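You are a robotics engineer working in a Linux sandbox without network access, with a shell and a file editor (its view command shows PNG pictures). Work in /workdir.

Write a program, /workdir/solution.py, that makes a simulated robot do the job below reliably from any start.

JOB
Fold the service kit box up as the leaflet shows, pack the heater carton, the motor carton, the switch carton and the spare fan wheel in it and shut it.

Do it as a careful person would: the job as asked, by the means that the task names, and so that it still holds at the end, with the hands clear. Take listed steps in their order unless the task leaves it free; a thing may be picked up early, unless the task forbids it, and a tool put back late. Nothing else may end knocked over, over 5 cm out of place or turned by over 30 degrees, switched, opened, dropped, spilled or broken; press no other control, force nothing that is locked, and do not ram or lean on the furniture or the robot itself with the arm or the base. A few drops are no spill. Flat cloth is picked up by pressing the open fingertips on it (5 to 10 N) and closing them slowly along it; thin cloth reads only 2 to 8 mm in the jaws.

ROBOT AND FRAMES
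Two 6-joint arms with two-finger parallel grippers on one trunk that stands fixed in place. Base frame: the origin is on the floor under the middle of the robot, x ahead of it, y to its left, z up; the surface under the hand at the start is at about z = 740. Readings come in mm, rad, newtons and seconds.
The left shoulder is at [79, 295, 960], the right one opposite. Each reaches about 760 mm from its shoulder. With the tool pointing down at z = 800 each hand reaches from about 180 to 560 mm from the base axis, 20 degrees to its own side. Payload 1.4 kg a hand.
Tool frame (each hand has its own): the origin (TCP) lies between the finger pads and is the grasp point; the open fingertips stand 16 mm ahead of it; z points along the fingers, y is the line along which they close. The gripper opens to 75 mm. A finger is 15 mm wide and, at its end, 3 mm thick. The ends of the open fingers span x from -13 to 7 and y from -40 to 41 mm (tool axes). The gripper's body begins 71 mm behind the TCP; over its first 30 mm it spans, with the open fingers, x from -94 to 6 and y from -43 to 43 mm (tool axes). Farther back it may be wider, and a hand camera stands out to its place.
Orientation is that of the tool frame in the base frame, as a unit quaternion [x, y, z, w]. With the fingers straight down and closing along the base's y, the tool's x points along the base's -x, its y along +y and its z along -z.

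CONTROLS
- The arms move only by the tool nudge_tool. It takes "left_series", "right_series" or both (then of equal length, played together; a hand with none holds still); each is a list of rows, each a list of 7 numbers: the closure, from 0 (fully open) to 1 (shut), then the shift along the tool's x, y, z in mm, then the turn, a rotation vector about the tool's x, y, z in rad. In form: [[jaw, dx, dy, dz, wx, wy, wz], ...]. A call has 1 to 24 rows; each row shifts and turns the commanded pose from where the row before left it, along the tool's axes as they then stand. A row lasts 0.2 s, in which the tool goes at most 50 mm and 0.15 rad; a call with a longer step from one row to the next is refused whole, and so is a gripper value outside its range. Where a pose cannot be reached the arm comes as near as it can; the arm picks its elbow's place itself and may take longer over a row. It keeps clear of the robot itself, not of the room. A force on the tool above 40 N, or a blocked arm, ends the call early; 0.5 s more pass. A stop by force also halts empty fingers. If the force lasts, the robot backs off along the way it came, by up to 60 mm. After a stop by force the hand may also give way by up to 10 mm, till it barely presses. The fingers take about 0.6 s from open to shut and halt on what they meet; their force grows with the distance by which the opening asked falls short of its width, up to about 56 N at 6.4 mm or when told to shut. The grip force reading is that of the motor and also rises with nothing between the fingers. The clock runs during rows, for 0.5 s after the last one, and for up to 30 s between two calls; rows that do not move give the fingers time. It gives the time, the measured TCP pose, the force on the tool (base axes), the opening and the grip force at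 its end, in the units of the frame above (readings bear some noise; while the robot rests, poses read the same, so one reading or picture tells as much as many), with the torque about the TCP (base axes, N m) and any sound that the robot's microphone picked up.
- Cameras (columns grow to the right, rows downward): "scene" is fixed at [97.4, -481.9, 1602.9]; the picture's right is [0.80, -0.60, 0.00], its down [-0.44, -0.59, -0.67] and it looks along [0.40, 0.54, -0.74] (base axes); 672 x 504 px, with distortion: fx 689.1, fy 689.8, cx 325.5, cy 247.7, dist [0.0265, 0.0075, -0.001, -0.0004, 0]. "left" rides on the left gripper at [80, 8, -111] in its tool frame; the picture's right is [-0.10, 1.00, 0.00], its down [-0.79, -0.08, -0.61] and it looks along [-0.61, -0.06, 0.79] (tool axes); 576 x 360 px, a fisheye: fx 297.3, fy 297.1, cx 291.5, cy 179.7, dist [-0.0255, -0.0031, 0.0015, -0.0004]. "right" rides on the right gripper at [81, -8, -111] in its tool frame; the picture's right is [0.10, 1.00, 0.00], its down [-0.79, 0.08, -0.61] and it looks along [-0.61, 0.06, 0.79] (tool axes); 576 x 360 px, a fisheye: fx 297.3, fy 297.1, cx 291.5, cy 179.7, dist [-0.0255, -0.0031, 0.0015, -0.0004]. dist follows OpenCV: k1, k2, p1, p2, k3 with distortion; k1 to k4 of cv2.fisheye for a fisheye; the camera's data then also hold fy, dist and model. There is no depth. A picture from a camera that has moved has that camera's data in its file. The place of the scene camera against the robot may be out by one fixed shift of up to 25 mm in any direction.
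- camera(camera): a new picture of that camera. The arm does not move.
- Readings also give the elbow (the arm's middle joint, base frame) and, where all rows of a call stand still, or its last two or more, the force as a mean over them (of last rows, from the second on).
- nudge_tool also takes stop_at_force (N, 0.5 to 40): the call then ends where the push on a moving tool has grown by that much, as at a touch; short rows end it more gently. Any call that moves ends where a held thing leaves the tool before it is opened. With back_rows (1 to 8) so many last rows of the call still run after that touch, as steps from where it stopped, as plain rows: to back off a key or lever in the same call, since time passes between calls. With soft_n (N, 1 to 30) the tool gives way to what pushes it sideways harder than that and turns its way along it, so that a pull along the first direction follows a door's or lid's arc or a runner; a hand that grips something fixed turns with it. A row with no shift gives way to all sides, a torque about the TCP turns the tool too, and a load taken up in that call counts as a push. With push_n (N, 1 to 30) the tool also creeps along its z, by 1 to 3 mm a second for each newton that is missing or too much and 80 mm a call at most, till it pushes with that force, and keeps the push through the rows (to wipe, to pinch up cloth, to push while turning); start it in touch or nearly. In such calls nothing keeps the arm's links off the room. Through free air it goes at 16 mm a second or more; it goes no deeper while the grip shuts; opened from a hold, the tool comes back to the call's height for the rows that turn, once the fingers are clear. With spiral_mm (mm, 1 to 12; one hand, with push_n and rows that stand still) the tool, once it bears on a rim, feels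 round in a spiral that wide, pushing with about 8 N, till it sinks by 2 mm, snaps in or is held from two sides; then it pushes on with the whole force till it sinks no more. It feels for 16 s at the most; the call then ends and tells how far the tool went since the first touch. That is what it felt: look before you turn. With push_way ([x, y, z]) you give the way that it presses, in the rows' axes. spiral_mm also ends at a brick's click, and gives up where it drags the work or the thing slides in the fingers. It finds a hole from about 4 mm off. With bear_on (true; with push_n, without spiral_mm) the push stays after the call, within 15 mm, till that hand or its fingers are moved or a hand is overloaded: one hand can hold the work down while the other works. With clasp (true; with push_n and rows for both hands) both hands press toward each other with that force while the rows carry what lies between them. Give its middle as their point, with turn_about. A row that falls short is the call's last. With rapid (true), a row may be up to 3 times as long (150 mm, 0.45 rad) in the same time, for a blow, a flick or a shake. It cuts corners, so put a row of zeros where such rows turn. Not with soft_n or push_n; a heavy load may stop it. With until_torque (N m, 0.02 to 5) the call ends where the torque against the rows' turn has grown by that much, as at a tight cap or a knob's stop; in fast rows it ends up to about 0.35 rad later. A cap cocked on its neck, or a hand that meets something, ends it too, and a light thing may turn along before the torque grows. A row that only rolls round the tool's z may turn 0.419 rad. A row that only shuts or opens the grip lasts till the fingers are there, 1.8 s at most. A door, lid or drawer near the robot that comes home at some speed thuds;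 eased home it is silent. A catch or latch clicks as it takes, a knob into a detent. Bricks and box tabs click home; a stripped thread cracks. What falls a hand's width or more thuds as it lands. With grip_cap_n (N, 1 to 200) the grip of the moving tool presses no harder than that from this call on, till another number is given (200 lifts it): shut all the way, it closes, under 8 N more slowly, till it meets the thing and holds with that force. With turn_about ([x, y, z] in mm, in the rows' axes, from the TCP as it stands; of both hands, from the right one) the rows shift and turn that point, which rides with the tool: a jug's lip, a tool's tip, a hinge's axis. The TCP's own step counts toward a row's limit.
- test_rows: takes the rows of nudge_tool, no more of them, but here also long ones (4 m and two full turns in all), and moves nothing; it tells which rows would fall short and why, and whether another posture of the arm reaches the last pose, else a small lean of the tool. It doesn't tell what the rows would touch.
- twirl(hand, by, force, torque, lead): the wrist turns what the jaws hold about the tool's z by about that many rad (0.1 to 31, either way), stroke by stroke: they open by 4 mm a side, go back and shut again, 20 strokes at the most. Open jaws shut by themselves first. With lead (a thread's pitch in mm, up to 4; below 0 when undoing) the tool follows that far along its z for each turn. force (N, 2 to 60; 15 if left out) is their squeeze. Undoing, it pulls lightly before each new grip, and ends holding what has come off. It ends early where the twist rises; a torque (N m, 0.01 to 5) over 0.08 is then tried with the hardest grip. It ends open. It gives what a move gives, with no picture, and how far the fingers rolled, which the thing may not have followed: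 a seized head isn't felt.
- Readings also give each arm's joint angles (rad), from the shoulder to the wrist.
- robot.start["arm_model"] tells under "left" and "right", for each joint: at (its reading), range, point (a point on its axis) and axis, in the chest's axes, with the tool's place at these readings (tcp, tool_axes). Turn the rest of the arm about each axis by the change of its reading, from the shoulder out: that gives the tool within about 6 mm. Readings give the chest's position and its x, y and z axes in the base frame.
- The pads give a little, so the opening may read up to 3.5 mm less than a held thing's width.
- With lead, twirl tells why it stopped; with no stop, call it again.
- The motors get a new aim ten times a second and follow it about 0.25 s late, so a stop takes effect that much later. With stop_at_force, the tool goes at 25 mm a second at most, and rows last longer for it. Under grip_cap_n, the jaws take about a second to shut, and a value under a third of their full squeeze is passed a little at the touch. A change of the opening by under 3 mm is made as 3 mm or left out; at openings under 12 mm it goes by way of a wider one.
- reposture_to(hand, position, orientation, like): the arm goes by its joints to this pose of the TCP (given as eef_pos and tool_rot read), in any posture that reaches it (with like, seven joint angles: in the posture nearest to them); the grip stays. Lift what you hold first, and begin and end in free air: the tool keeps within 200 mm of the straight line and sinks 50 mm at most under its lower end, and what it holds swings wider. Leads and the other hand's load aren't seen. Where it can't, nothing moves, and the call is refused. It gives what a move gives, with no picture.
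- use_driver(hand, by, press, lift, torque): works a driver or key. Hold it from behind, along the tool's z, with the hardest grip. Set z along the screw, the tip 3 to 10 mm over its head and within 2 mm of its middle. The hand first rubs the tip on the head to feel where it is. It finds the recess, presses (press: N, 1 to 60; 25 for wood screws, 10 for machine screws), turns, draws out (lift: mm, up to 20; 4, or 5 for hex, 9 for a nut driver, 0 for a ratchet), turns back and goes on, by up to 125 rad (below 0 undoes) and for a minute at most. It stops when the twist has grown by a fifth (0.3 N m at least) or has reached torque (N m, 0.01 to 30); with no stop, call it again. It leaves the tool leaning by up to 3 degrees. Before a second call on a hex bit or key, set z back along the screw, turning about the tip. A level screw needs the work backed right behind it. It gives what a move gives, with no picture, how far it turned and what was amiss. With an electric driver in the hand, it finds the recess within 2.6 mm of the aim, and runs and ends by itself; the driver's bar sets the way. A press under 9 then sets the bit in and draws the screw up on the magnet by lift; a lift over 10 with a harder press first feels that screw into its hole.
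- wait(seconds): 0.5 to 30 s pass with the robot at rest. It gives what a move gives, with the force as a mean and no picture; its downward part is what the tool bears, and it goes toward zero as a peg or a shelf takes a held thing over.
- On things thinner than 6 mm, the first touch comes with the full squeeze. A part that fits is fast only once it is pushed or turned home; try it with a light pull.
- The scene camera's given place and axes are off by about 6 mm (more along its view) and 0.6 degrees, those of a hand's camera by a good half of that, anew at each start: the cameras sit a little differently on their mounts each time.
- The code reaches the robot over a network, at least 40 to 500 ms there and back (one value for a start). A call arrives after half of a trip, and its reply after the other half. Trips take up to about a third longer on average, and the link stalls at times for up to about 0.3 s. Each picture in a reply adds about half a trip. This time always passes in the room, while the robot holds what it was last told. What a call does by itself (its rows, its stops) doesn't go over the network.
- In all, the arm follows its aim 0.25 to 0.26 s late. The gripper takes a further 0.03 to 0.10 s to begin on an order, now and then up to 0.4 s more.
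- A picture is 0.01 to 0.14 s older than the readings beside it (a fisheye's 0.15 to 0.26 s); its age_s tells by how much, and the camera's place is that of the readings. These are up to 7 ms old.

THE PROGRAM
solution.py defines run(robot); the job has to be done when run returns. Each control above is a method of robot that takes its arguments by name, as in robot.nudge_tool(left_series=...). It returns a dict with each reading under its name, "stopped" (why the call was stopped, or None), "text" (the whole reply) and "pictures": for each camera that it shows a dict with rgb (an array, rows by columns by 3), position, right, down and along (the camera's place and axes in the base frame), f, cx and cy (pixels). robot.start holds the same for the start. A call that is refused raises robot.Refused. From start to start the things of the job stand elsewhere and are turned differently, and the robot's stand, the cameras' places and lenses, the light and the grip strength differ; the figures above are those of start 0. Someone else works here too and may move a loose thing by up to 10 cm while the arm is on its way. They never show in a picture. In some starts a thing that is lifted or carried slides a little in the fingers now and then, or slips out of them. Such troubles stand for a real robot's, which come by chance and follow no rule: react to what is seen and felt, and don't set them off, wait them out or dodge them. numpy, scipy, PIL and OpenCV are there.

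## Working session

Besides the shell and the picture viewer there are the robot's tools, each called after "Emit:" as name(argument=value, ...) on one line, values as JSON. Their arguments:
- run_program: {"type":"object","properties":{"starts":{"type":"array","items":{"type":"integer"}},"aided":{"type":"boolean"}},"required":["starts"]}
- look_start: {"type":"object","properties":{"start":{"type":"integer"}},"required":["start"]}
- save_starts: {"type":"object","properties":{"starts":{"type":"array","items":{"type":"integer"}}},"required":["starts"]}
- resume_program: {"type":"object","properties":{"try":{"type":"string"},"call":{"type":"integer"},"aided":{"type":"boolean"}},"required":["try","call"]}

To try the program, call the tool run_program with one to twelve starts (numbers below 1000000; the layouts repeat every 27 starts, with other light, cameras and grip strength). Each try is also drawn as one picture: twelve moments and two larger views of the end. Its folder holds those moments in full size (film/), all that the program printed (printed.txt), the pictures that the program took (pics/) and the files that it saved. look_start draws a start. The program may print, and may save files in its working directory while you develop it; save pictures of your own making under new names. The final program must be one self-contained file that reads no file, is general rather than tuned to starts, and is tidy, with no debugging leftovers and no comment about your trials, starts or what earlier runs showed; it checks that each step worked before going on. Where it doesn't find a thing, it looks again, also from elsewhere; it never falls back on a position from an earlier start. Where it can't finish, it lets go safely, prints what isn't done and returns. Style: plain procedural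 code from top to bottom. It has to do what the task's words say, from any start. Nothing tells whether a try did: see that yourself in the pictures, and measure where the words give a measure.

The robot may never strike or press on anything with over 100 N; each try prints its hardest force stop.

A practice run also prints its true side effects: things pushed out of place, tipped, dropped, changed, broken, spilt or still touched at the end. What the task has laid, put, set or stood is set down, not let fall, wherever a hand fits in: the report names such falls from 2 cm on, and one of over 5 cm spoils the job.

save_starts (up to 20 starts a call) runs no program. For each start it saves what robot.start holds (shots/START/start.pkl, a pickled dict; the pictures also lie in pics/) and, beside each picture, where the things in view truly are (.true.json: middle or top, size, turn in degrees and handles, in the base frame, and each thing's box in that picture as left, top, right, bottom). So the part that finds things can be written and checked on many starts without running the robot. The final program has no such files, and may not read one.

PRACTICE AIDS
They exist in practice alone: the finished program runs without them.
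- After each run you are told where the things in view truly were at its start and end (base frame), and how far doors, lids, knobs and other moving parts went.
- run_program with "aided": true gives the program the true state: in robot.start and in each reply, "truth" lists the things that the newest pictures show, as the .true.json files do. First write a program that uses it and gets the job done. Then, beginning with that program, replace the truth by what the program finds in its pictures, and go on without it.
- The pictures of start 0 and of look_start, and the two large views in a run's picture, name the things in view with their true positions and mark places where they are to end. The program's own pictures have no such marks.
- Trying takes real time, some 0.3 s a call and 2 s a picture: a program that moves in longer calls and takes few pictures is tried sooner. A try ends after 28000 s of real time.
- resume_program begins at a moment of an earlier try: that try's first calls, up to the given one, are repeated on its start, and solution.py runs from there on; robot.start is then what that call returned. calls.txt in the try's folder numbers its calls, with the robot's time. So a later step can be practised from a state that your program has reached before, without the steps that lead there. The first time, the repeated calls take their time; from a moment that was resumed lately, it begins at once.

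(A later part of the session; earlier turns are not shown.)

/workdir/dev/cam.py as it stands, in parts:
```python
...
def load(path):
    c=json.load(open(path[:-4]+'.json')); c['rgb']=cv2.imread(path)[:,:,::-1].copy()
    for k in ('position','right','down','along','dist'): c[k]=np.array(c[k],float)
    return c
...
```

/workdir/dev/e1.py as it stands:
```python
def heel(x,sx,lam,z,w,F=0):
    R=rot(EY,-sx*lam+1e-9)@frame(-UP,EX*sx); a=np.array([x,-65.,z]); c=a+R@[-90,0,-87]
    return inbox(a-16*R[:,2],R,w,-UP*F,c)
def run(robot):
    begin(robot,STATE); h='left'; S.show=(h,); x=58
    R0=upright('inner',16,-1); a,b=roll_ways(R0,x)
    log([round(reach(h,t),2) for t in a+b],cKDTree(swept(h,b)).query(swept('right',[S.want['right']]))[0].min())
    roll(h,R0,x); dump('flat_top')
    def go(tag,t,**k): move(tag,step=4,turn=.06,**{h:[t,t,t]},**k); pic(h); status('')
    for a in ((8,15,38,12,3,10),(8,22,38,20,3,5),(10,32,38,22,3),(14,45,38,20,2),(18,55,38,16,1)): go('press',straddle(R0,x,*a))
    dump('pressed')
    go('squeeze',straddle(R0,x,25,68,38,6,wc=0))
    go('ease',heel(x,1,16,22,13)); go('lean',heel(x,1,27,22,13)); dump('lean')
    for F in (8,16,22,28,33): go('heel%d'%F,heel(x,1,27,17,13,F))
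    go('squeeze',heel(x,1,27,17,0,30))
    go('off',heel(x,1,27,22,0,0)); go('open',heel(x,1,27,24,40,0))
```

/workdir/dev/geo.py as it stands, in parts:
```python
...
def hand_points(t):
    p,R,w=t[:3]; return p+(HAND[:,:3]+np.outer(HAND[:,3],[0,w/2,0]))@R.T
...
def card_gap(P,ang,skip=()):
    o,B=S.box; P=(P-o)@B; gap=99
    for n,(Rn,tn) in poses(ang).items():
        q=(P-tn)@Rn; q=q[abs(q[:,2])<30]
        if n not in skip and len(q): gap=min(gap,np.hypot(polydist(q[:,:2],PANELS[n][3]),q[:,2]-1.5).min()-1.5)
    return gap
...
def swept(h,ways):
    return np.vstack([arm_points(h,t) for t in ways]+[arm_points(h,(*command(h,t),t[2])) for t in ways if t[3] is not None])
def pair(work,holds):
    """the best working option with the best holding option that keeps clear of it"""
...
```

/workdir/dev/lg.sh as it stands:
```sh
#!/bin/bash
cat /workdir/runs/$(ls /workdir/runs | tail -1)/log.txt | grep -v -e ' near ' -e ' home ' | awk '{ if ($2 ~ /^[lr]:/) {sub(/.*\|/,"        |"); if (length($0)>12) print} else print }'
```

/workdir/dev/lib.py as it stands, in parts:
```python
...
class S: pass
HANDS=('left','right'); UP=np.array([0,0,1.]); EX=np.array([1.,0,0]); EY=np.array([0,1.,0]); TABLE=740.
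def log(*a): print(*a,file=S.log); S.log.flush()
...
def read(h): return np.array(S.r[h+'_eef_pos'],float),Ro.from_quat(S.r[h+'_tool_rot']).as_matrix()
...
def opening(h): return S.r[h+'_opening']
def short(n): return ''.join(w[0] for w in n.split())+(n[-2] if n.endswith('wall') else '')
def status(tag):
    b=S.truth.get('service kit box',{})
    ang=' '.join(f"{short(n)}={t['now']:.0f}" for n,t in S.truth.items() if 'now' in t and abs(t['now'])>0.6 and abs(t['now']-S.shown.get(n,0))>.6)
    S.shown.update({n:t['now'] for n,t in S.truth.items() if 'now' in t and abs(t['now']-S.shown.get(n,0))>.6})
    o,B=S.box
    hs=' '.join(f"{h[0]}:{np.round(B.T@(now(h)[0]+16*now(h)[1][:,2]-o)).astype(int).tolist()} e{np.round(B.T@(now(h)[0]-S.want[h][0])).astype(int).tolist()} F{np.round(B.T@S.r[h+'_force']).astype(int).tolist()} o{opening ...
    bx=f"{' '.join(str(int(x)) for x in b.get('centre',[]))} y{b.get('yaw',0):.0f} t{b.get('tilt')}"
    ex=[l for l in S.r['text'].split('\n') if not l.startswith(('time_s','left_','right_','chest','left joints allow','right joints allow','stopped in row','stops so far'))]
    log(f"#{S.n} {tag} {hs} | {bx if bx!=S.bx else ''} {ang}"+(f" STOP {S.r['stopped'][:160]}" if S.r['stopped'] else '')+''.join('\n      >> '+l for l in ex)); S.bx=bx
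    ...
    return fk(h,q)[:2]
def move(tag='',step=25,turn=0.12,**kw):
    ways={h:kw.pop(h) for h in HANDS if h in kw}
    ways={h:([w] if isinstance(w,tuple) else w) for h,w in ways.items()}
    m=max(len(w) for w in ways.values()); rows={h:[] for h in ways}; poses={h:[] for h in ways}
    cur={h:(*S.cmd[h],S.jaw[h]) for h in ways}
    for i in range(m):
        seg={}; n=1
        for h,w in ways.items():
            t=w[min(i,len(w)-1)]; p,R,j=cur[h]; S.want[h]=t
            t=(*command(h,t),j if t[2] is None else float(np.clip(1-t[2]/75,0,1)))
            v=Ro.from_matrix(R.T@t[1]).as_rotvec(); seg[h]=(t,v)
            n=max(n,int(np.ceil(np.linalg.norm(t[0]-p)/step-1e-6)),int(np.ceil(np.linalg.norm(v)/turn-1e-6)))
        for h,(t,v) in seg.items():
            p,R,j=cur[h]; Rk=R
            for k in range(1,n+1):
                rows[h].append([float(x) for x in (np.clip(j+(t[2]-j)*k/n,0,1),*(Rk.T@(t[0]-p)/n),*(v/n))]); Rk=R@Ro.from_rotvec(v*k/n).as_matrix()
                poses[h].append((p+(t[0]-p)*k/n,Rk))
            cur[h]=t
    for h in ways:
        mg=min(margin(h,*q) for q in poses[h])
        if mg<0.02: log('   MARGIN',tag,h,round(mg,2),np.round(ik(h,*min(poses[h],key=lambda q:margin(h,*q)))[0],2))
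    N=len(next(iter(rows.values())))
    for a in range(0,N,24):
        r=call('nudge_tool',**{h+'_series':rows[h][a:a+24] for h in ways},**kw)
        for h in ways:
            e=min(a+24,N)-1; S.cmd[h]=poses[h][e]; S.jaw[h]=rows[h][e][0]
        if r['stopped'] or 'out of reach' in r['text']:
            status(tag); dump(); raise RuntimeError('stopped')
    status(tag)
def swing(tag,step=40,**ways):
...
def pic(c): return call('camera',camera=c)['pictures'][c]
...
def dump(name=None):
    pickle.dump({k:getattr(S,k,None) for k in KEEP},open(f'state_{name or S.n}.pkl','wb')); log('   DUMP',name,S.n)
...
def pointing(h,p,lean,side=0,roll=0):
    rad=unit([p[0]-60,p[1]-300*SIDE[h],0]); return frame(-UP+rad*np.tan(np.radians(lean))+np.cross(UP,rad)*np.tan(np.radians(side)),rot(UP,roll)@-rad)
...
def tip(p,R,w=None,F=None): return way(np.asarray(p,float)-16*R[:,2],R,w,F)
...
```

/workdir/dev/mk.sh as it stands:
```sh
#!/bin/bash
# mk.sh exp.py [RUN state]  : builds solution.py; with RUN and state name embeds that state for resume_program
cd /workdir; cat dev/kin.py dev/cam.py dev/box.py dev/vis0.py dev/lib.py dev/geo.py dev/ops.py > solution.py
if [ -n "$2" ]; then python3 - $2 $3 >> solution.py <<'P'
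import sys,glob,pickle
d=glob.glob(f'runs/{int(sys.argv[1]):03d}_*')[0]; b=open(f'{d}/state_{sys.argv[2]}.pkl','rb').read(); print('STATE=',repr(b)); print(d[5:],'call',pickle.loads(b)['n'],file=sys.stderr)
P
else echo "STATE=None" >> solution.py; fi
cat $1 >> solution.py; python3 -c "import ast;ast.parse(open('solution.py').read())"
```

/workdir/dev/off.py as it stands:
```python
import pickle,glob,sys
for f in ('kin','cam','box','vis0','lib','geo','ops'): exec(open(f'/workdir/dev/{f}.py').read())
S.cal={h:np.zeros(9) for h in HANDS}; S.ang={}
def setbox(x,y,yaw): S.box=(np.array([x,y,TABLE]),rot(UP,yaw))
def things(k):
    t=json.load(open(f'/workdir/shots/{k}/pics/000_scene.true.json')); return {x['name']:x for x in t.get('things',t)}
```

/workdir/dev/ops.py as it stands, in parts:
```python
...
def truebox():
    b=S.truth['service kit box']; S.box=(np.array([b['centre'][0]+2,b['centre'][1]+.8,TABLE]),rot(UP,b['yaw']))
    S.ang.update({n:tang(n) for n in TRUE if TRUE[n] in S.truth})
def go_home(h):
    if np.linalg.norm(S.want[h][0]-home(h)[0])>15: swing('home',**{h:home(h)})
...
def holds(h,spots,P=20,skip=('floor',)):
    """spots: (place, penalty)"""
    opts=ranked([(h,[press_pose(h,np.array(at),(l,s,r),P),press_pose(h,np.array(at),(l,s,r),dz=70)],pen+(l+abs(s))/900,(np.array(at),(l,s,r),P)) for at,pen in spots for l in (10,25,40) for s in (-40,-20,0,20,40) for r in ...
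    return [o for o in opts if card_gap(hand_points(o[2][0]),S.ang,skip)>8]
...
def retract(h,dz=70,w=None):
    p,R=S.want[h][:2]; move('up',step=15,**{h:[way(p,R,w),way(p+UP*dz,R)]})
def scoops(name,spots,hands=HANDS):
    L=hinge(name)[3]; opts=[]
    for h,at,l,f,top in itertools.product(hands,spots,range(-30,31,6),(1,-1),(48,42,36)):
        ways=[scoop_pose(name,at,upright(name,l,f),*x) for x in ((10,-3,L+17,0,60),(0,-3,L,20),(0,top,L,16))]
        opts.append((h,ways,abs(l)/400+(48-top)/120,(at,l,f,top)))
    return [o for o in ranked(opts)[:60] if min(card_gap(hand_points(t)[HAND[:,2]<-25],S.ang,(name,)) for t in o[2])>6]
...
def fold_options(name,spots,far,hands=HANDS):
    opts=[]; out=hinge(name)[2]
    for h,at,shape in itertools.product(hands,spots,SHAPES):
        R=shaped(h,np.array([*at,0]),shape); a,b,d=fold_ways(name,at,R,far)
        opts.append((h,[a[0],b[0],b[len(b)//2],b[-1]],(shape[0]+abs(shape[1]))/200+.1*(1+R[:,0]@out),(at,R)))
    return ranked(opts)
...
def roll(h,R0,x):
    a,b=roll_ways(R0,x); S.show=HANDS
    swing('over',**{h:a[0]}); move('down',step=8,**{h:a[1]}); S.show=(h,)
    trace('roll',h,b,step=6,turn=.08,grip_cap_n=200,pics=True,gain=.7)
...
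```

```bash
cd /workdir; tail -3 runs/044*/log.txt | cut -c130-; python3 - <<'E'
import re
s=open('/workdir/dev/lib.py').read()
s=s.replace("def move(tag='',step=25,turn=0.12,**kw):\n    ways={h:kw.pop(h) for h in HANDS if h in kw}","def move(tag='',step=25,turn=0.12,again=2,**kw):\n    ways={h:kw.pop(h) for h in HANDS if h in kw}")
s=s.replace("""            status(tag); dump(); raise RuntimeError('stopped')
""","""            status(tag)
            if not again or not r['stopped']: dump(); raise RuntimeError('stopped')
            for h in HANDS: S.cmd[h]=read(h)
            return move(tag+'+',step,turn,again-1,**{h:[S.want[h]]*2 for h in HANDS},**kw)
""")
open('/workdir/dev/lib.py','w').write(s)
s=open('/workdir/dev/e1.py').read()
s=s.replace("    log([round","    #log([round").replace("    roll(h,R0,x); dump('flat_top')\n","")
open('/workdir/dev/e1.py','w').write(s)
E
dev/mk.sh dev/e1.py 44 flat_top
```

```text
OP stopped in row 5 (left hand): the held thing left the tool; the commanded pose is now the measured one
044_start5 call 276
```

Emit:
resume_program(try="044_start5", call=276, aided=true)

```text
start 5: the program ran to its end; ended at 649 s after 35 calls; force stops 0; side effects: svc box is still touched; svc box roll is still touched; picture: runs/045_start5/film.png
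truly, at the start (base frame, mm): service kit box middle [423.0, 6.0, 741.0], turned 172.0 degrees; heater carton middle [442.0, 275.0, 753.0], turned 2.0 degrees; service kit box inside top [422.0, 4.0, 743.0], turned 172.0 degrees; motor carton middle [692.0, 149.0, 753.0], turned -20.0 degrees; switch carton middle [465.0, -357.0, 751.0], turned -180.0 degrees; spare fan wheel middle [513.0, -282.0, 748.0], turned -163.0 degrees; service kit box right side middle [312.0, 20.0, 741.0], turned to 0.0 degrees (shut 90.0, open 0.0); service kit box right front ear middle [325.0, 114.0, 741.0], turned to -0.0 degrees (shut 90.0, open 0.0); service kit box right lid wing middle [299.0, -165.0, 741.0], turned to 0.0 degrees (shut 90.0, open 0.0); service kit box right back ear middle [300.0, -72.0, 741.0], turned to 0.0 degrees (shut 90.0, open 0.0); service kit box lid middle [399.0, -175.0, 741.0], turned to -0.0 degrees (shut 90.0, open 0.0); service kit box back wall middle [410.0, -87.0, 741.0], turned to -0.0 degrees (shut 90.0, open 0.0); service kit box front wall middle [435.0, 99.0, 741.0], turned to -0.0 degrees (shut 90.0, open 0.0); service kit box wall top middle [439.0, 126.0, 741.0], turned to -0.0 degrees (shut 90.0, open 0.0); service kit box lid flap middle [388.0, -258.0, 741.0], turned to 0.0 degrees (shut 90.0, open 0.0); service kit box inner wall middle [442.0, 153.0, 741.0], turned to -0.0 degrees (shut 90.0, open 0.0)
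truly, at the end (base frame, mm): service kit box middle [407.0, 30.0, 741.0], turned -169.0 degrees; heater carton middle [446.0, 262.0, 753.0], turned 4.0 degrees; motor carton middle [692.0, 149.0, 753.0], turned -20.0 degrees; switch carton middle [465.0, -357.0, 751.0], turned -180.0 degrees; spare fan wheel middle [513.0, -282.0, 748.0], turned -163.0 degrees; service kit box right front ear middle [337.0, 83.0, 767.0], turned to 89.8 degrees (shut 90.0, open 0.0); service kit box right back ear middle [361.0, -51.0, 767.0], turned to 79.0 degrees (shut 90.0, open 0.0); service kit box inner wall middle [395.0, 91.0, 769.0], turned to 108.7 degrees (shut 90.0, open 0.0); service kit box front wall middle [394.0, 98.0, 766.0], turned to 89.8 degrees (shut 90.0, open 0.0); service kit box wall top middle [394.0, 94.0, 792.0], turned to 70.0 degrees (shut 90.0, open 0.0); service kit box back wall middle [424.0, -62.0, 741.0], turned to 0.0 degrees (shut 90.0, open 0.0); service kit box right side middle [321.0, 13.0, 766.0], turned to 88.3 degrees (shut 90.0, open 0.0); service kit box left back ear middle [479.0, -29.0, 767.0], turned to 77.9 degrees (shut 90.0, open 0.0); service kit box left side middle [492.0, 46.0, 766.0], turned to 88.3 degrees (shut 90.0, open 0.0); service kit box lid middle [441.0, -149.0, 741.0], turned to -0.0 degrees (shut 90.0, open 0.0); service kit box right lid wing middle [343.0, -171.0, 742.0], turned to 0.2 degrees (shut 90.0, open 0.0)
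truly, parts that move: service kit box right side turns from 90 (shut) to 0 (open) degrees: 0 at the start, 0 to 88.5 on the way, 88.3 at the end; service kit box right front ear turns from 90 (shut) to 0 (open) degrees: -0 at the start, -0 to 97.5 on the way, 89.8 at the end; service kit box right lid wing turns from 90 (shut) to 0 (open) degrees: 0 at the start, 0 to 0.2 on the way, 0.2 at the end; service kit box right back ear turns from 90 (shut) to 0 (open) degrees: 0 at the start, 0 to 79.3 on the way, 79 at the end; service kit box lid turns from 90 (shut) to 0 (open) degrees: -0 at the start, -0 to -0 on the way, -0 at the end; service kit box back wall turns from 90 (shut) to 0 (open) degrees: -0 at the start, -0.1 to 1.2 on the way, 0 at the end; service kit box front wall turns from 90 (shut) to 0 (open) degrees: -0 at the start, -0 to 91.9 on the way, 89.8 at the end; service kit box wall top turns from 90 (shut) to 0 (open) degrees: -0 at the start, -0 to 73.2 on the way, 70 at the end
```

```bash
cd /workdir; dev/lg.sh | grep -v '| err' | cut -c1-190
```

```text
#277 press l:[58,-55,51] e[0,-3,6] F[1,-2,13] o43 g0 | 408 28 741 y-169 t0 wt=12 iwl=80 rs=79 lfe=98
#279 press l:[58,-57,48] e[0,-4,5] F[0,-3,20] o43 g1 |  rfe=96 wt=11 iwl=90 rs=80 lfe=97 ls=81
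#281 press l:[55,-52,29] e[-3,2,-9] F[2,1,16] o38 g2 |  rfe=90 iwl=110 wt=19 fwl=90 rs=83 lfe=90 ls=83
#283 press l:[59,-53,25] e[1,3,-7] F[-1,1,1] o32 g6 | 405 26 743 y-168 t1 iwl=114 wt=30 bwl=1 rs=85 ls=85 STOP stopped in row 3 (left hand): the held thing left the tool; the commanded pose 
#284 press+ l:[46,-57,2] e[-11,-1,-29] F[2,1,11] o33 g1 | 407 26 741 y-169 t0 iwl=123 wt=29 rs=86 ls=86
#286 press l:[48,-56,6] e[-9,2,-20] F[0,1,0] o28 g3 | 406 27 742 y-169 t0 wt=30 STOP stopped in row 4 (left hand): the held thing left the tool; the commanded pose is now the measured one
#287 press+ l:[47,-58,5] e[-10,0,-21] F[-5,5,0] o28 g2 | 407 30 742 y-169 t0 wt=31 STOP stopped in row 1 (left hand): the held thing left the tool; the commanded pose is now the measured one
#288 press++ l:[45,-59,3] e[-12,-1,-23] F[2,0,9] o28 g2 | 407 30 741 y-169 t0 wt=30
   DUMP pressed 289
#290 squeeze l:[48,-67,5] e[-9,-6,-17] F[-1,1,1] o8 g60 | 407 29 741 y-169 t0 fwl=91 iwl=123 wt=57 rs=88 ls=88
#292 ease l:[51,-66,10] e[-6,-1,-11] F[-7,3,-6] o11 g5 | 407 30 741 y-169 t0 iwl=121 wt=55
#294 lean l:[52,-66,22] e[-5,-1,0] F[3,-2,3] o12 g6 |  wt=52
   DUMP lean 295
#296 heel8 l:[53,-67,21] e[-5,-1,4] F[1,-1,10] o12 g5 |  iwl=120 wt=53
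#298 heel16 l:[53,-67,20] e[-5,-2,3] F[2,-1,19] o12 g4 |  iwl=118 wt=56
#300 heel22 l:[53,-67,19] e[-4,-2,2] F[0,-1,24] o12 g3 |  iwl=106 wt=69 rs=88 ls=88
#302 heel28 l:[55,-68,16] e[-3,-3,-1] F[-2,0,28] o12 g3 |  fwl=90
#304 heel33 l:[56,-70,13] e[-2,-4,-3] F[0,0,31] o12 g3 |  
#306 squeeze l:[56,-71,14] e[-1,-5,-3] F[-1,0,29] o9 g60 |  iwl=107 wt=73
#308 off l:[53,-68,21] e[-5,-3,-1] F[4,-3,0] o8 g60 |  
#310 open l:[55,-67,23] e[-3,-2,-1] F[-1,0,-1] o40 g0 |  iwl=109 wt=70
```

```bash
cd /workdir
python3 - <<'E'
s=open('/workdir/dev/e1.py').read()
s=s[:s.index("    for a in ((8,15")]+"""    go('lean',heel(x,1,27,22,13))
    for F in (12,22,28): go('heel%d'%F,heel(x,1,27,17,13,F)); log({k:v for k,v in S.r.items() if 'sound' in k or 'hear' in k})
    go('squeeze',heel(x,1,27,17,0,28)); log(S.r['text'])
    go('off',heel(x,1,27,22,0,0)); go('open',heel(x,1,27,24,30,0)); retract(h,80); pic(h); status(''); retract('right',80); pic('right'); pic(h); status(''); truebox(); dump('front')
    go_home('left'); go_home('right'); pic('scene'); status('')
"""
open('/workdir/dev/e1.py','w').write(s)
E
dev/mk.sh dev/e1.py 45 lean
```

```text
045_start5 call 295
```

Emit:
resume_program(try="045_start5", call=295, aided=true)

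```text
start 5: the program ran to its end; ended at 659 s after 22 calls; force stops 0; side effects: none; picture: runs/046_start5/film.png
truly, at the start (base frame, mm): service kit box middle [423.0, 6.0, 741.0], turned 172.0 degrees; heater carton middle [442.0, 275.0, 753.0], turned 2.0 degrees; service kit box inside top [422.0, 4.0, 743.0], turned 172.0 degrees; motor carton middle [692.0, 149.0, 753.0], turned -20.0 degrees; switch carton middle [465.0, -357.0, 751.0], turned -180.0 degrees; spare fan wheel middle [513.0, -282.0, 748.0], turned -163.0 degrees; service kit box right side middle [312.0, 20.0, 741.0], turned to 0.0 degrees (shut 90.0, open 0.0); service kit box right front ear middle [325.0, 114.0, 741.0], turned to -0.0 degrees (shut 90.0, open 0.0); service kit box right lid wing middle [299.0, -165.0, 741.0], turned to 0.0 degrees (shut 90.0, open 0.0); service kit box right back ear middle [300.0, -72.0, 741.0], turned to 0.0 degrees (shut 90.0, open 0.0); service kit box lid middle [399.0, -175.0, 741.0], turned to -0.0 degrees (shut 90.0, open 0.0); service kit box back wall middle [410.0, -87.0, 741.0], turned to -0.0 degrees (shut 90.0, open 0.0); service kit box front wall middle [435.0, 99.0, 741.0], turned to -0.0 degrees (shut 90.0, open 0.0); service kit box wall top middle [439.0, 126.0, 741.0], turned to -0.0 degrees (shut 90.0, open 0.0); service kit box lid flap middle [388.0, -258.0, 741.0], turned to 0.0 degrees (shut 90.0, open 0.0); service kit box inner wall middle [442.0, 153.0, 741.0], turned to -0.0 degrees (shut 90.0, open 0.0)
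truly, at the end (base frame, mm): service kit box middle [407.0, 30.0, 742.0], turned -169.0 degrees; heater carton middle [446.0, 262.0, 753.0], turned 4.0 degrees; service kit box inside top [407.0, 28.0, 743.0], turned -169.0 degrees; motor carton middle [692.0, 149.0, 753.0], turned -20.0 degrees; switch carton middle [465.0, -357.0, 751.0], turned -180.0 degrees; spare fan wheel middle [513.0, -282.0, 748.0], turned -163.0 degrees; service kit box right lid wing middle [343.0, -171.0, 742.0], turned to 0.2 degrees (shut 90.0, open 0.0); service kit box lid flap middle [456.0, -232.0, 742.0], turned to 0.2 degrees (shut 90.0, open 0.0); service kit box wall top middle [388.0, 127.0, 784.0], turned to 40.3 degrees (shut 90.0, open 0.0); service kit box inner wall middle [392.0, 104.0, 794.0], turned to 71.4 degrees (shut 90.0, open 0.0); service kit box front wall middle [391.0, 112.0, 761.0], turned to 52.2 degrees (shut 90.0, open 0.0); service kit box right front ear middle [334.0, 87.0, 769.0], turned to 82.0 degrees (shut 90.0, open 0.0); service kit box lid middle [441.0, -149.0, 742.0], turned to -0.0 degrees (shut 90.0, open 0.0); service kit box left front ear middle [453.0, 110.0, 769.0], turned to 82.2 degrees (shut 90.0, open 0.0); service kit box right back ear middle [358.0, -52.0, 769.0], turned to 79.0 degrees (shut 90.0, open 0.0); service kit box back wall middle [424.0, -62.0, 742.0], turned to 0.0 degrees (shut 90.0, open 0.0)
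truly, parts that move: service kit box right side turns from 90 (shut) to 0 (open) degrees: 0 at the start, 0 to 88.5 on the way, 83 at the end; service kit box right front ear turns from 90 (shut) to 0 (open) degrees: -0 at the start, -0 to 97.5 on the way, 82 at the end; service kit box right lid wing turns from 90 (shut) to 0 (open) degrees: 0 at the start, 0 to 0.2 on the way, 0.2 at the end; service kit box right back ear turns from 90 (shut) to 0 (open) degrees: 0 at the start, 0 to 79.3 on the way, 79 at the end; service kit box lid turns from 90 (shut) to 0 (open) degrees: -0 at the start, -0 to -0 on the way, -0 at the end; service kit box back wall turns from 90 (shut) to 0 (open) degrees: -0 at the start, -0.1 to 1.2 on the way, 0 at the end; service kit box front wall turns from 90 (shut) to 0 (open) degrees: -0 at the start, -0 to 91.9 on the way, 52.2 at the end; service kit box wall top turns from 90 (shut) to 0 (open) degrees: -0 at the start, -0 to 72.7 on the way, 40.3 at the end
```

```bash
cd /workdir; dev/lg.sh | grep -v '| err' | cut -c1-190
```

```text
#296 lean l:[52,-66,22] e[-5,-1,0] F[3,-3,2] o12 g6 | 407 30 741 y-169 t0 
#298 heel12 l:[53,-67,21] e[-5,-2,4] F[0,0,14] o12 g4 |  iwl=119 wt=55
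{}
#300 heel22 l:[53,-67,19] e[-4,-2,2] F[1,0,22] o12 g4 |  iwl=109 wt=66 rs=88 ls=88
{}
#302 heel28 l:[55,-69,16] e[-3,-3,-1] F[1,-1,27] o12 g4 |  iwl=106 fwl=90 wt=70
{}
#304 squeeze l:[55,-70,15] e[-2,-4,-1] F[0,0,28] o9 g61 |  iwl=108 wt=73
time_s: 640.5
left_eef_pos: [348.5, 87.9, 772.1]
left_tool_rot: [-0.063, 0.971, -0.026, -0.228]
left_force: [-0.4, -0.5, 28.0]
left_mean force: [0.55, -0.37, 28.15]
left_ft_torque: [0.81, -2.98, -0.36]
left_opening: 8.7
left_finger_force: 60.6
left_joint angles: [0.45, 1.061, 0.0, 1.241, 1.223, 1.306, 0.529]
left_elbow: [285.1, 191.1, 1088.9]
right_eef_pos: [387.6, -17.1, 750.7]
right_tool_rot: [-0.293, 0.89, 0.348, 0.023]
right_force: [0.1, -1.9, 19.0]
right_mean force: [0.55, -2.06, 18.86]
right_ft_torque: [0.16, 0.1, 0.01]
right_opening: 0.0
right_finger_force: 45.7
right_joint angles: [0.473, 0.923, 0.0, 1.573, 0.461, 0.88, -0.094]
right_elbow: [265.2, -195.0, 1119.0]
left joints allow a turn about the tool's z of: [2.618, -1.396]
chest position: [-0.5, -0.2, 959.9]
chest axes: [[1.0, 0.0, 0.0006], [0.0, 1.0, 0.0002], [-0.0006, -0.0002, 1.0]]
#306 off l:[53,-68,21] e[-5,-2,-1] F[3,-3,1] o8 g60 |  
#308 open l:[55,-67,23] e[-3,-2,-1] F[0,0,1] o30 g0 |  iwl=109 wt=70
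#310 up l:[58,-67,99] e[0,-2,-5] F[0,-1,-2] o30 g0 |  rs=83 iwl=72 rfe=82 wt=40 fwl=52 ls=83 lfe=82
#312 up l:[58,-67,99] e[0,-2,-5] F[-1,0,-1] o30 g0 | 407 30 742 y-169 t0 
   DUMP front 314
```

```bash
cd /workdir
python3 - <<'E'
s=open('/workdir/dev/e1.py').read()
s=s[:s.index("    go('lean'")]+"""    go('lean',heel(x,1,27,22,13))
    go('heel',heel(x,1,27,17,13,12)); k='right'; retract(k,50,75); o,B=S.box
    def peek(at,*shape):
        p=o+B@at; t=tip(p,pointing(k,p,*shape),75); log(cKDTree(swept(h,[S.want[h]])).query(swept(k,[t]))[0].min(),card_gap(hand_points(t),S.ang)); move('peek',**{k:t}); pic(k)
    peek(np.array([0,15,40]),38,0,20)
    go('heel',heel(x,1,27,17,13,26)); pic(k)
    go('squeeze',heel(x,1,27,17,0,26)); pic(k); dump('sq')
    go('squeeze',heel(x,1,27,17,0,34)); pic(k)
    go('ease',heel(x,1,27,17,12,36)); pic(k)
    go('squeeze',heel(x,1,27,17,0,38)); pic(k)
"""
open('/workdir/dev/e1.py','w').write(s)
E
dev/mk.sh dev/e1.py 45 lean
```

```text
045_start5 call 295
```

Emit:
resume_program(try="045_start5", call=295, aided=true)

```text
start 5: the program crashed; ended at 658 s after 16 calls; force stops 0; side effects: svc box front is still touched; svc box inner is still touched; svc box roll is still touched; picture: runs/047_start5/film.png
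truly, at the start (base frame, mm): service kit box middle [423.0, 6.0, 741.0], turned 172.0 degrees; heater carton middle [442.0, 275.0, 753.0], turned 2.0 degrees; service kit box inside top [422.0, 4.0, 743.0], turned 172.0 degrees; motor carton middle [692.0, 149.0, 753.0], turned -20.0 degrees; switch carton middle [465.0, -357.0, 751.0], turned -180.0 degrees; spare fan wheel middle [513.0, -282.0, 748.0], turned -163.0 degrees; service kit box right side middle [312.0, 20.0, 741.0], turned to 0.0 degrees (shut 90.0, open 0.0); service kit box right front ear middle [325.0, 114.0, 741.0], turned to -0.0 degrees (shut 90.0, open 0.0); service kit box right lid wing middle [299.0, -165.0, 741.0], turned to 0.0 degrees (shut 90.0, open 0.0); service kit box right back ear middle [300.0, -72.0, 741.0], turned to 0.0 degrees (shut 90.0, open 0.0); service kit box lid middle [399.0, -175.0, 741.0], turned to -0.0 degrees (shut 90.0, open 0.0); service kit box back wall middle [410.0, -87.0, 741.0], turned to -0.0 degrees (shut 90.0, open 0.0); service kit box front wall middle [435.0, 99.0, 741.0], turned to -0.0 degrees (shut 90.0, open 0.0); service kit box wall top middle [439.0, 126.0, 741.0], turned to -0.0 degrees (shut 90.0, open 0.0); service kit box lid flap middle [388.0, -258.0, 741.0], turned to 0.0 degrees (shut 90.0, open 0.0); service kit box inner wall middle [442.0, 153.0, 741.0], turned to -0.0 degrees (shut 90.0, open 0.0)
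truly, at the end (base frame, mm): service kit box middle [407.0, 29.0, 742.0], turned -169.0 degrees; heater carton middle [446.0, 262.0, 753.0], turned 4.0 degrees; service kit box inside top [407.0, 27.0, 744.0], turned -169.0 degrees; motor carton middle [692.0, 149.0, 753.0], turned -20.0 degrees; switch carton middle [465.0, -357.0, 751.0], turned -180.0 degrees; spare fan wheel middle [513.0, -282.0, 748.0], turned -163.0 degrees; service kit box right front ear middle [337.0, 82.0, 768.0], turned to 89.7 degrees (shut 90.0, open 0.0); service kit box inner wall middle [395.0, 90.0, 769.0], turned to 107.3 degrees (shut 90.0, open 0.0); service kit box front wall middle [393.0, 96.0, 767.0], turned to 90.1 degrees (shut 90.0, open 0.0); service kit box wall top middle [394.0, 93.0, 792.0], turned to 73.0 degrees (shut 90.0, open 0.0); service kit box right back ear middle [362.0, -53.0, 768.0], turned to 79.0 degrees (shut 90.0, open 0.0); service kit box right side middle [322.0, 12.0, 768.0], turned to 88.5 degrees (shut 90.0, open 0.0); service kit box back wall middle [425.0, -63.0, 742.0], turned to 0.0 degrees (shut 90.0, open 0.0); service kit box left back ear middle [481.0, -30.0, 767.0], turned to 75.8 degrees (shut 90.0, open 0.0); service kit box left side middle [492.0, 46.0, 766.0], turned to 88.5 degrees (shut 90.0, open 0.0); service kit box lid middle [443.0, -150.0, 742.0], turned to -0.0 degrees (shut 90.0, open 0.0)
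truly, parts that move: service kit box right side turns from 90 (shut) to 0 (open) degrees: 0 at the start, 0 to 88.5 on the way, 88.5 at the end; service kit box right front ear turns from 90 (shut) to 0 (open) degrees: -0 at the start, -0 to 89.9 on the way, 89.7 at the end; service kit box right lid wing turns from 90 (shut) to 0 (open) degrees: 0 at the start, 0 to 0 on the way, 0 at the end; service kit box right back ear turns from 90 (shut) to 0 (open) degrees: 0 at the start, 0 to 79 on the way, 79 at the end; service kit box lid turns from 90 (shut) to 0 (open) degrees: -0 at the start, -0.5 to -0 on the way, -0 at the end; service kit box back wall turns from 90 (shut) to 0 (open) degrees: -0 at the start, -0.9 to 0.2 on the way, 0 at the end; service kit box front wall turns from 90 (shut) to 0 (open) degrees: -0 at the start, -0 to 90.4 on the way, 90.1 at the end; service kit box wall top turns from 90 (shut) to 0 (open) degrees: -0 at the start, -0 to 73.4 on the way, 73 at the end
Traceback (most recent call last):
  File "solution.py", line 559, in run
    go('squeeze',heel(x,1,27,17,0,34)); pic(k)
    ~~^^^^^^^^^^^^^^^^^^^^^^^^^^^^^^^^
  File "solution.py", line 551, in go
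    def go(tag,t,**k): move(tag,step=4,turn=.06,**{h:[t,t,t]},**k); pic(h); status('')
                       ~~~~^^^^^^^^^^^^^^^^^^^^^^^^^^^^^^^^^^^^^^^
  File "solution.py", line 229, in move
    return move(tag+'+',step,turn,again-1,**{h:[S.want[h]]*2 for h in HANDS},**kw)
  File "solution.py", line 229, in move
    return move(tag+'+',step,turn,again-1,**{h:[S.want[h]]*2 for h in HANDS},**kw)
  File "solution.py", line 227, in move
    if not again or not r['stopped']: dump(); raise RuntimeError('stopped')
                                              ^^^^^^^^^^^^^^^^^^^^^^^^^^^^^
RuntimeError: stopped
```

```bash
cd /workdir; dev/lg.sh | grep -v '| err' | cut -c1-190; python3 dev/sheet.py 47 2 1.5 right 0,1,2,-1
```

```text
#296 lean l:[52,-66,22] e[-5,-1,0] F[3,-2,2] o12 g5 | 407 30 741 y-169 t0 
#298 heel l:[53,-67,21] e[-5,-2,4] F[-1,1,14] o12 g4 |  iwl=119 wt=55
#300 up l:[53,-66,21] e[-4,-1,4] F[1,-1,14] o12 g1 | 407 29 742 y-169 t0 iwl=117 wt=58 lbe=76
6.165996187043556 23.750008629858833
#301 peek l:[53,-66,21] e[-4,-1,4] F[0,-1,15] o12 g2 |  
#303 heel l:[54,-67,17] e[-3,-1,1] F[3,-2,27] o12 g2 | 408 29 742 y-169 t0 iwl=107 fwl=90 wt=70 rs=88 ls=88
#306 squeeze l:[54,-65,17] e[-3,0,1] F[-1,2,26] o9 g60 | 409 27 742 y-168 t1 wt=73 bwl=-1
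   DUMP sq 308
#309 squeeze l:[54,-67,22] e[-3,-1,6] F[-2,2,1] o8 g60 | 406 28 742 y-169 t1 iwl=107 STOP stopped in row 8 (left hand): the arm was blocked; the commanded pose is now the measured one
#310 squeeze+ l:[56,-67,23] e[-2,-1,6] F[-2,2,2] o8 g60 | 405 29 743 y-169 t1  STOP stopped in row 24 (left hand): the arm was blocked; the commanded pose is now the measured one
#311 squeeze++ l:[54,-67,23] e[-3,-1,6] F[-2,2,2] o8 g60 | 406 29 743 y-169 t1  STOP stopped in row 24 (left hand): the arm was blocked; the commanded pose is now the measured one
   DUMP None 311
4 (1080, 1728, 3)
```

View /workdir/v/s.png

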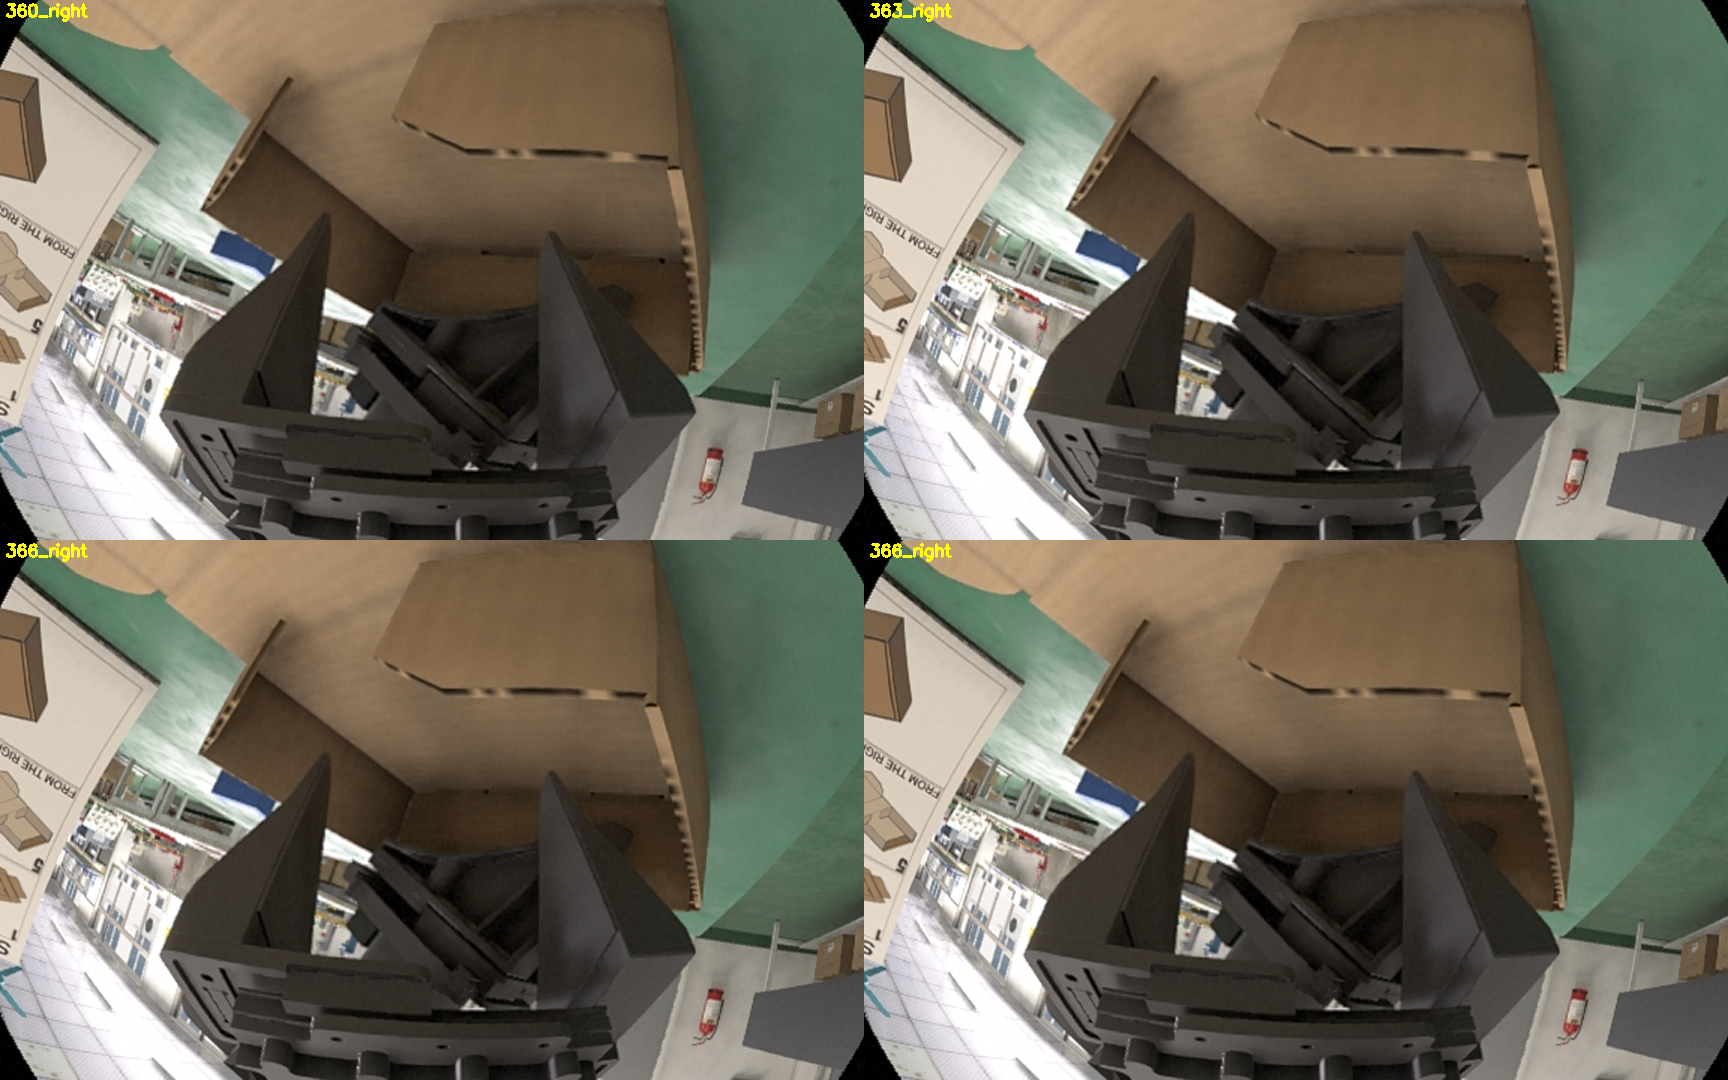

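```bash
cd /workdir; python3 - <<'E'
import cv2,glob,numpy as np
fs=sorted(glob.glob('runs/047*/pics/*right.png'))
print(fs)
ims=[cv2.resize((255*(cv2.imread(f)[150:300,215:475][::-1,::-1]/255.)**.55).astype(np.uint8),None,fx=3.6,fy=3.6,interpolation=cv2.INTER_CUBIC) for f in fs if '000' not in f][-3:]
cv2.imwrite('v/s.png',np.vstack([np.hstack([ims[0],ims[2]])]))
E
```

```text
['runs/047_start5/pics/360_right.png', 'runs/047_start5/pics/363_right.png', 'runs/047_start5/pics/366_right.png']
```

View /workdir/v/s.png

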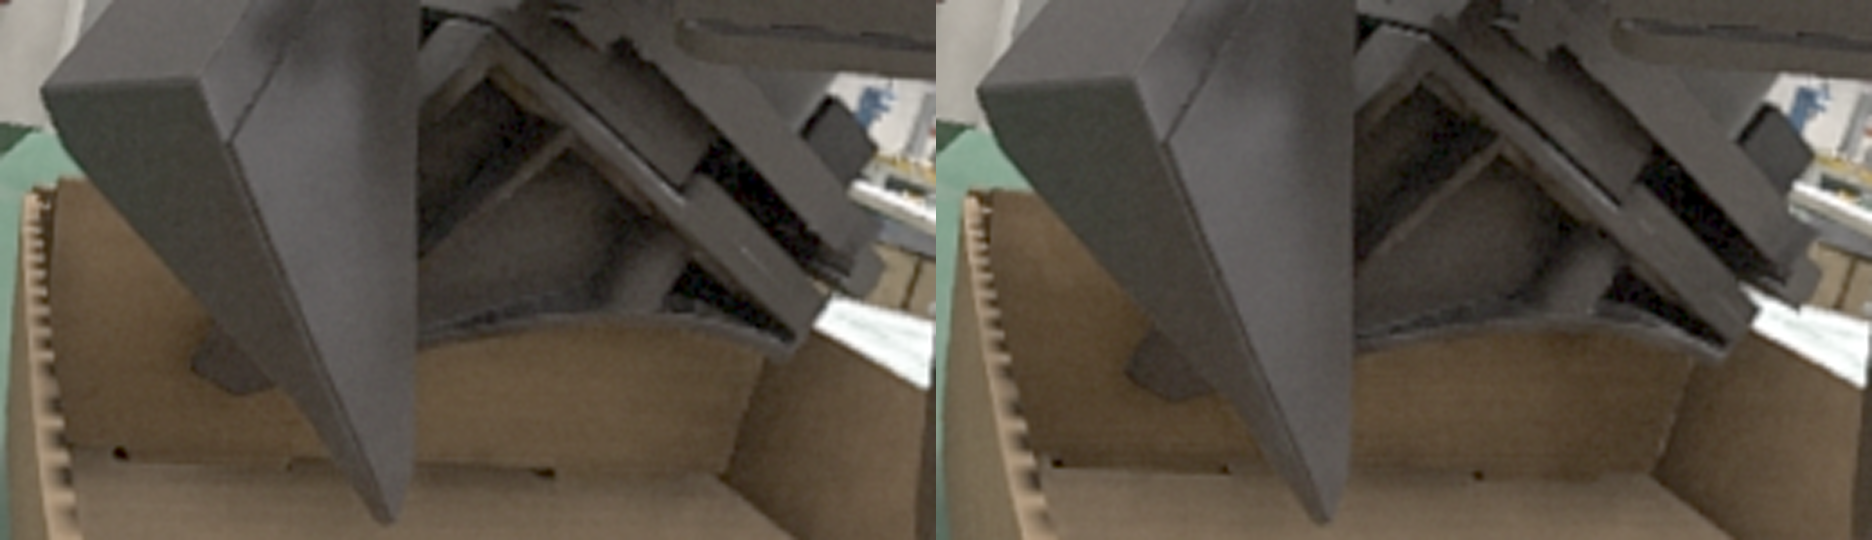

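```bash
cd /workdir; python3 - <<'E'
s=open('/workdir/dev/e1.py').read()
s=s[:s.index("    go('lean'")]+"""    go('lean',heel(x,1,27,22,13))
    go('heel',heel(x,1,27,17,13,14)); go('heel',heel(x,1,27,17,13,25))
    for w in (9.5,13,8.5,13,7,13,5,13): go('w%g'%w,heel(x,1,27,17,w,27)); log(opening(h))
    go('off',heel(x,1,27,22,13,0)); go('open',heel(x,1,27,24,30,0)); retract(h,80); pic(h); status('')
"""
s=s.replace("def go(tag,t,**k): move(tag,step=4,turn=.06,**{h:[t,t,t]},**k)","def go(tag,t,**k): move(tag,step=4,turn=.06,**{h:[t]*5},**k)")
open('/workdir/dev/e1.py','w').write(s)
E
dev/mk.sh dev/e1.py 45 lean
```

```text
045_start5 call 295
```

Emit:
resume_program(try="045_start5", call=295, aided=true)

```text
start 5: the program ran to its end; ended at 663 s after 28 calls; force stops 0; side effects: svc box is still touched; picture: runs/048_start5/film.png
truly, at the start (base frame, mm): service kit box middle [423.0, 6.0, 741.0], turned 172.0 degrees; heater carton middle [442.0, 275.0, 753.0], turned 2.0 degrees; service kit box inside top [422.0, 4.0, 743.0], turned 172.0 degrees; motor carton middle [692.0, 149.0, 753.0], turned -20.0 degrees; switch carton middle [465.0, -357.0, 751.0], turned -180.0 degrees; spare fan wheel middle [513.0, -282.0, 748.0], turned -163.0 degrees; service kit box right side middle [312.0, 20.0, 741.0], turned to 0.0 degrees (shut 90.0, open 0.0); service kit box right front ear middle [325.0, 114.0, 741.0], turned to -0.0 degrees (shut 90.0, open 0.0); service kit box right lid wing middle [299.0, -165.0, 741.0], turned to 0.0 degrees (shut 90.0, open 0.0); service kit box right back ear middle [300.0, -72.0, 741.0], turned to 0.0 degrees (shut 90.0, open 0.0); service kit box lid middle [399.0, -175.0, 741.0], turned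 to -0.0 degrees (shut 90.0, open 0.0); service kit box back wall middle [410.0, -87.0, 741.0], turned to -0.0 degrees (shut 90.0, open 0.0); service kit box front wall middle [435.0, 99.0, 741.0], turned to -0.0 degrees (shut 90.0, open 0.0); service kit box wall top middle [439.0, 126.0, 741.0], turned to -0.0 degrees (shut 90.0, open 0.0); service kit box lid flap middle [388.0, -258.0, 741.0], turned to 0.0 degrees (shut 90.0, open 0.0); service kit box inner wall middle [442.0, 153.0, 741.0], turned to -0.0 degrees (shut 90.0, open 0.0)
truly, at the end (base frame, mm): service kit box middle [407.0, 30.0, 741.0], turned -169.0 degrees; heater carton middle [446.0, 262.0, 753.0], turned 4.0 degrees; motor carton middle [692.0, 149.0, 753.0], turned -20.0 degrees; switch carton middle [465.0, -357.0, 751.0], turned -180.0 degrees; spare fan wheel middle [513.0, -282.0, 748.0], turned -163.0 degrees; service kit box right back ear middle [361.0, -51.0, 766.0], turned to 79.0 degrees (shut 90.0, open 0.0); service kit box back wall middle [424.0, -62.0, 741.0], turned to 0.0 degrees (shut 90.0, open 0.0); service kit box right side middle [321.0, 13.0, 766.0], turned to 89.2 degrees (shut 90.0, open 0.0); service kit box wall top middle [394.0, 95.0, 791.0], turned to 88.9 degrees (shut 90.0, open 0.0); service kit box left back ear middle [479.0, -29.0, 766.0], turned to 77.9 degrees (shut 90.0, open 0.0); service kit box inner wall middle [395.0, 91.0, 766.0], turned to 90.2 degrees (shut 90.0, open 0.0); service kit box front wall middle [393.0, 98.0, 766.0], turned to 89.4 degrees (shut 90.0, open 0.0); service kit box left side middle [492.0, 46.0, 766.0], turned to 89.2 degrees (shut 90.0, open 0.0); service kit box lid middle [441.0, -149.0, 742.0], turned to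 -0.0 degrees (shut 90.0, open 0.0); service kit box right lid wing middle [343.0, -171.0, 742.0], turned to 0.2 degrees (shut 90.0, open 0.0); service kit box left lid wing middle [540.0, -133.0, 742.0], turned to 0.5 degrees (shut 90.0, open 0.0)
truly, parts that move: service kit box right side turns from 90 (shut) to 0 (open) degrees: 0 at the start, 0 to 89.3 on the way, 89.2 at the end; service kit box right front ear turns from 90 (shut) to 0 (open) degrees: -0 at the start, -0 to 90.5 on the way, 89.6 at the end; service kit box right lid wing turns from 90 (shut) to 0 (open) degrees: 0 at the start, 0 to 0.2 on the way, 0.2 at the end; service kit box right back ear turns from 90 (shut) to 0 (open) degrees: 0 at the start, 0 to 79 on the way, 79 at the end; service kit box lid turns from 90 (shut) to 0 (open) degrees: -0 at the start, -0 to -0 on the way, -0 at the end; service kit box back wall turns from 90 (shut) to 0 (open) degrees: -0 at the start, -0 to -0 on the way, 0 at the end; service kit box front wall turns from 90 (shut) to 0 (open) degrees: -0 at the start, -0 to 90.5 on the way, 89.4 at the end; service kit box wall top turns from 90 (shut) to 0 (open) degrees: -0 at the start, -0 to 90.1 on the way, 88.9 at the end
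```

```bash
cd /workdir; dev/lg.sh | grep -v '| err' | cut -c1-190
```

```text
#296 lean l:[52,-66,22] e[-5,-1,0] F[3,-2,2] o12 g5 | 407 30 741 y-169 t0 
#298 heel l:[53,-67,21] e[-5,-2,4] F[2,-2,17] o12 g3 |  iwl=118 wt=57
#300 heel l:[55,-68,17] e[-3,-3,0] F[-1,0,26] o12 g2 |  iwl=106 fwl=90 wt=70 rs=88 ls=88
#302 w9.5 l:[55,-69,17] e[-3,-3,0] F[-2,1,28] o11 g17 |  iwl=107
10.6
#304 w13 l:[55,-68,17] e[-3,-3,0] F[0,-2,28] o14 g0 |  
13.7
#306 w8.5 l:[55,-69,18] e[-3,-4,1] F[-2,1,27] o9 g24 |  iwl=110
9.1
#308 w13 l:[55,-69,16] e[-3,-3,-1] F[2,0,27] o13 g0 |  iwl=96 wt=85 rs=89 ls=89
      >> heard: click, click
      >> heard: click, click
13.3
#310 w7 l:[55,-69,16] e[-3,-4,-1] F[-4,3,27] o9 g37 |  iwl=92 wt=88
9.1
#312 w13 l:[55,-69,16] e[-3,-4,-1] F[-2,1,27] o13 g1 |  iwl=91
13.3
#314 w5 l:[56,-69,16] e[-2,-4,-1] F[0,0,28] o9 g42 |  iwl=90 wt=90
9.1
#316 w13 l:[55,-69,16] e[-2,-4,-1] F[-1,0,28] o13 g0 |  wt=89
12.9
#318 off l:[56,-67,22] e[-2,-2,0] F[-1,0,-1] o13 g0 |  
#320 open l:[57,-67,22] e[-1,-2,-2] F[0,0,0] o30 g0 |  
#322 up l:[57,-68,99] e[-1,-3,-5] F[3,-2,-1] o30 g0 |  
```

```bash
cd /workdir
cat > dev/t6.py <<'E'
exec(open('/workdir/dev/off.py').read())
for k,v in pickle.load(open('/workdir/runs/045_start5/state_lean.pkl','rb')).items(): setattr(S,k,v)
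S.log=sys.stdout; o,B=S.box; S.ang.update(front=90,top=90,inner=90,sideR=89,sideL=89,fearR=90,fearL=90)
import time
SP={'wingR':[(82,196)],'wingL':[(-82,196)],'flap':[(0,246),(35,246),(-35,246)]}
for n,sp in SP.items():
    t=time.time(); op=scoops(n,sp); print(n,[(round(o[0],2),o[1],o[3]) for o in op[:3]],time.time()-t)
    S.ang[n]=65
    hs=sorted(sum([holds(h,[((x,y,3),0.02*(y<118)) for x in (-55,0,55) for y in (30,95,135,200)],skip=('floor','lid','back')) for h in HANDS],[]),key=lambda o:-o[0])
    pair(fold_options(n,sp,168),hs); print(time.time()-t); S.ang[n]=98
E
python3 dev/t6.py
```

```text
wingR [(np.float64(0.05), 'right', ((82, 196), -18, 1, 36)), (np.float64(0.05), 'right', ((82, 196), -12, 1, 36)), (np.float64(0.05), 'right', ((82, 196), -6, 1, 36))] 0.2924227714538574
   pair 0.14 0.18 left [[-1.0, -0.2, 0.1], [-0.1, 0.4, -0.9]] 0.24 (array([-55, 200,   3]), (10, 40, 0), 20) 50.0
3.512929677963257
wingL [(0.02, 'right', ((-82, 196), 6, -1, 48)), (np.float64(0.02), 'right', ((-82, 196), 12, -1, 48)), (0.0, 'right', ((-82, 196), 0, -1, 48))] 0.2973518371582031
   pair -0.1 -0.03 right [[0.5, 0.8, -0.1], [-0.2, -0.0, -1.0]] 0.27 (array([ 0, 30,  3]), (10, 0, 55), 20) 26.0
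3.2231028079986572
flap [(np.float64(0.29), 'right', ((35, 246), 0, 1, 48)), (np.float64(0.28), 'right', ((0, 246), 6, 1, 48)), (np.float64(0.28), 'right', ((35, 246), 6, 1, 48))] 0.8738183975219727
   pair 0.26 0.28 right [[0.7, -0.8, 0.0], [0.0, 0.0, -1.0]] 0.27 (array([ 0, 30,  3]), (10, 0, 55), 20) 65.0
4.950302839279175
```

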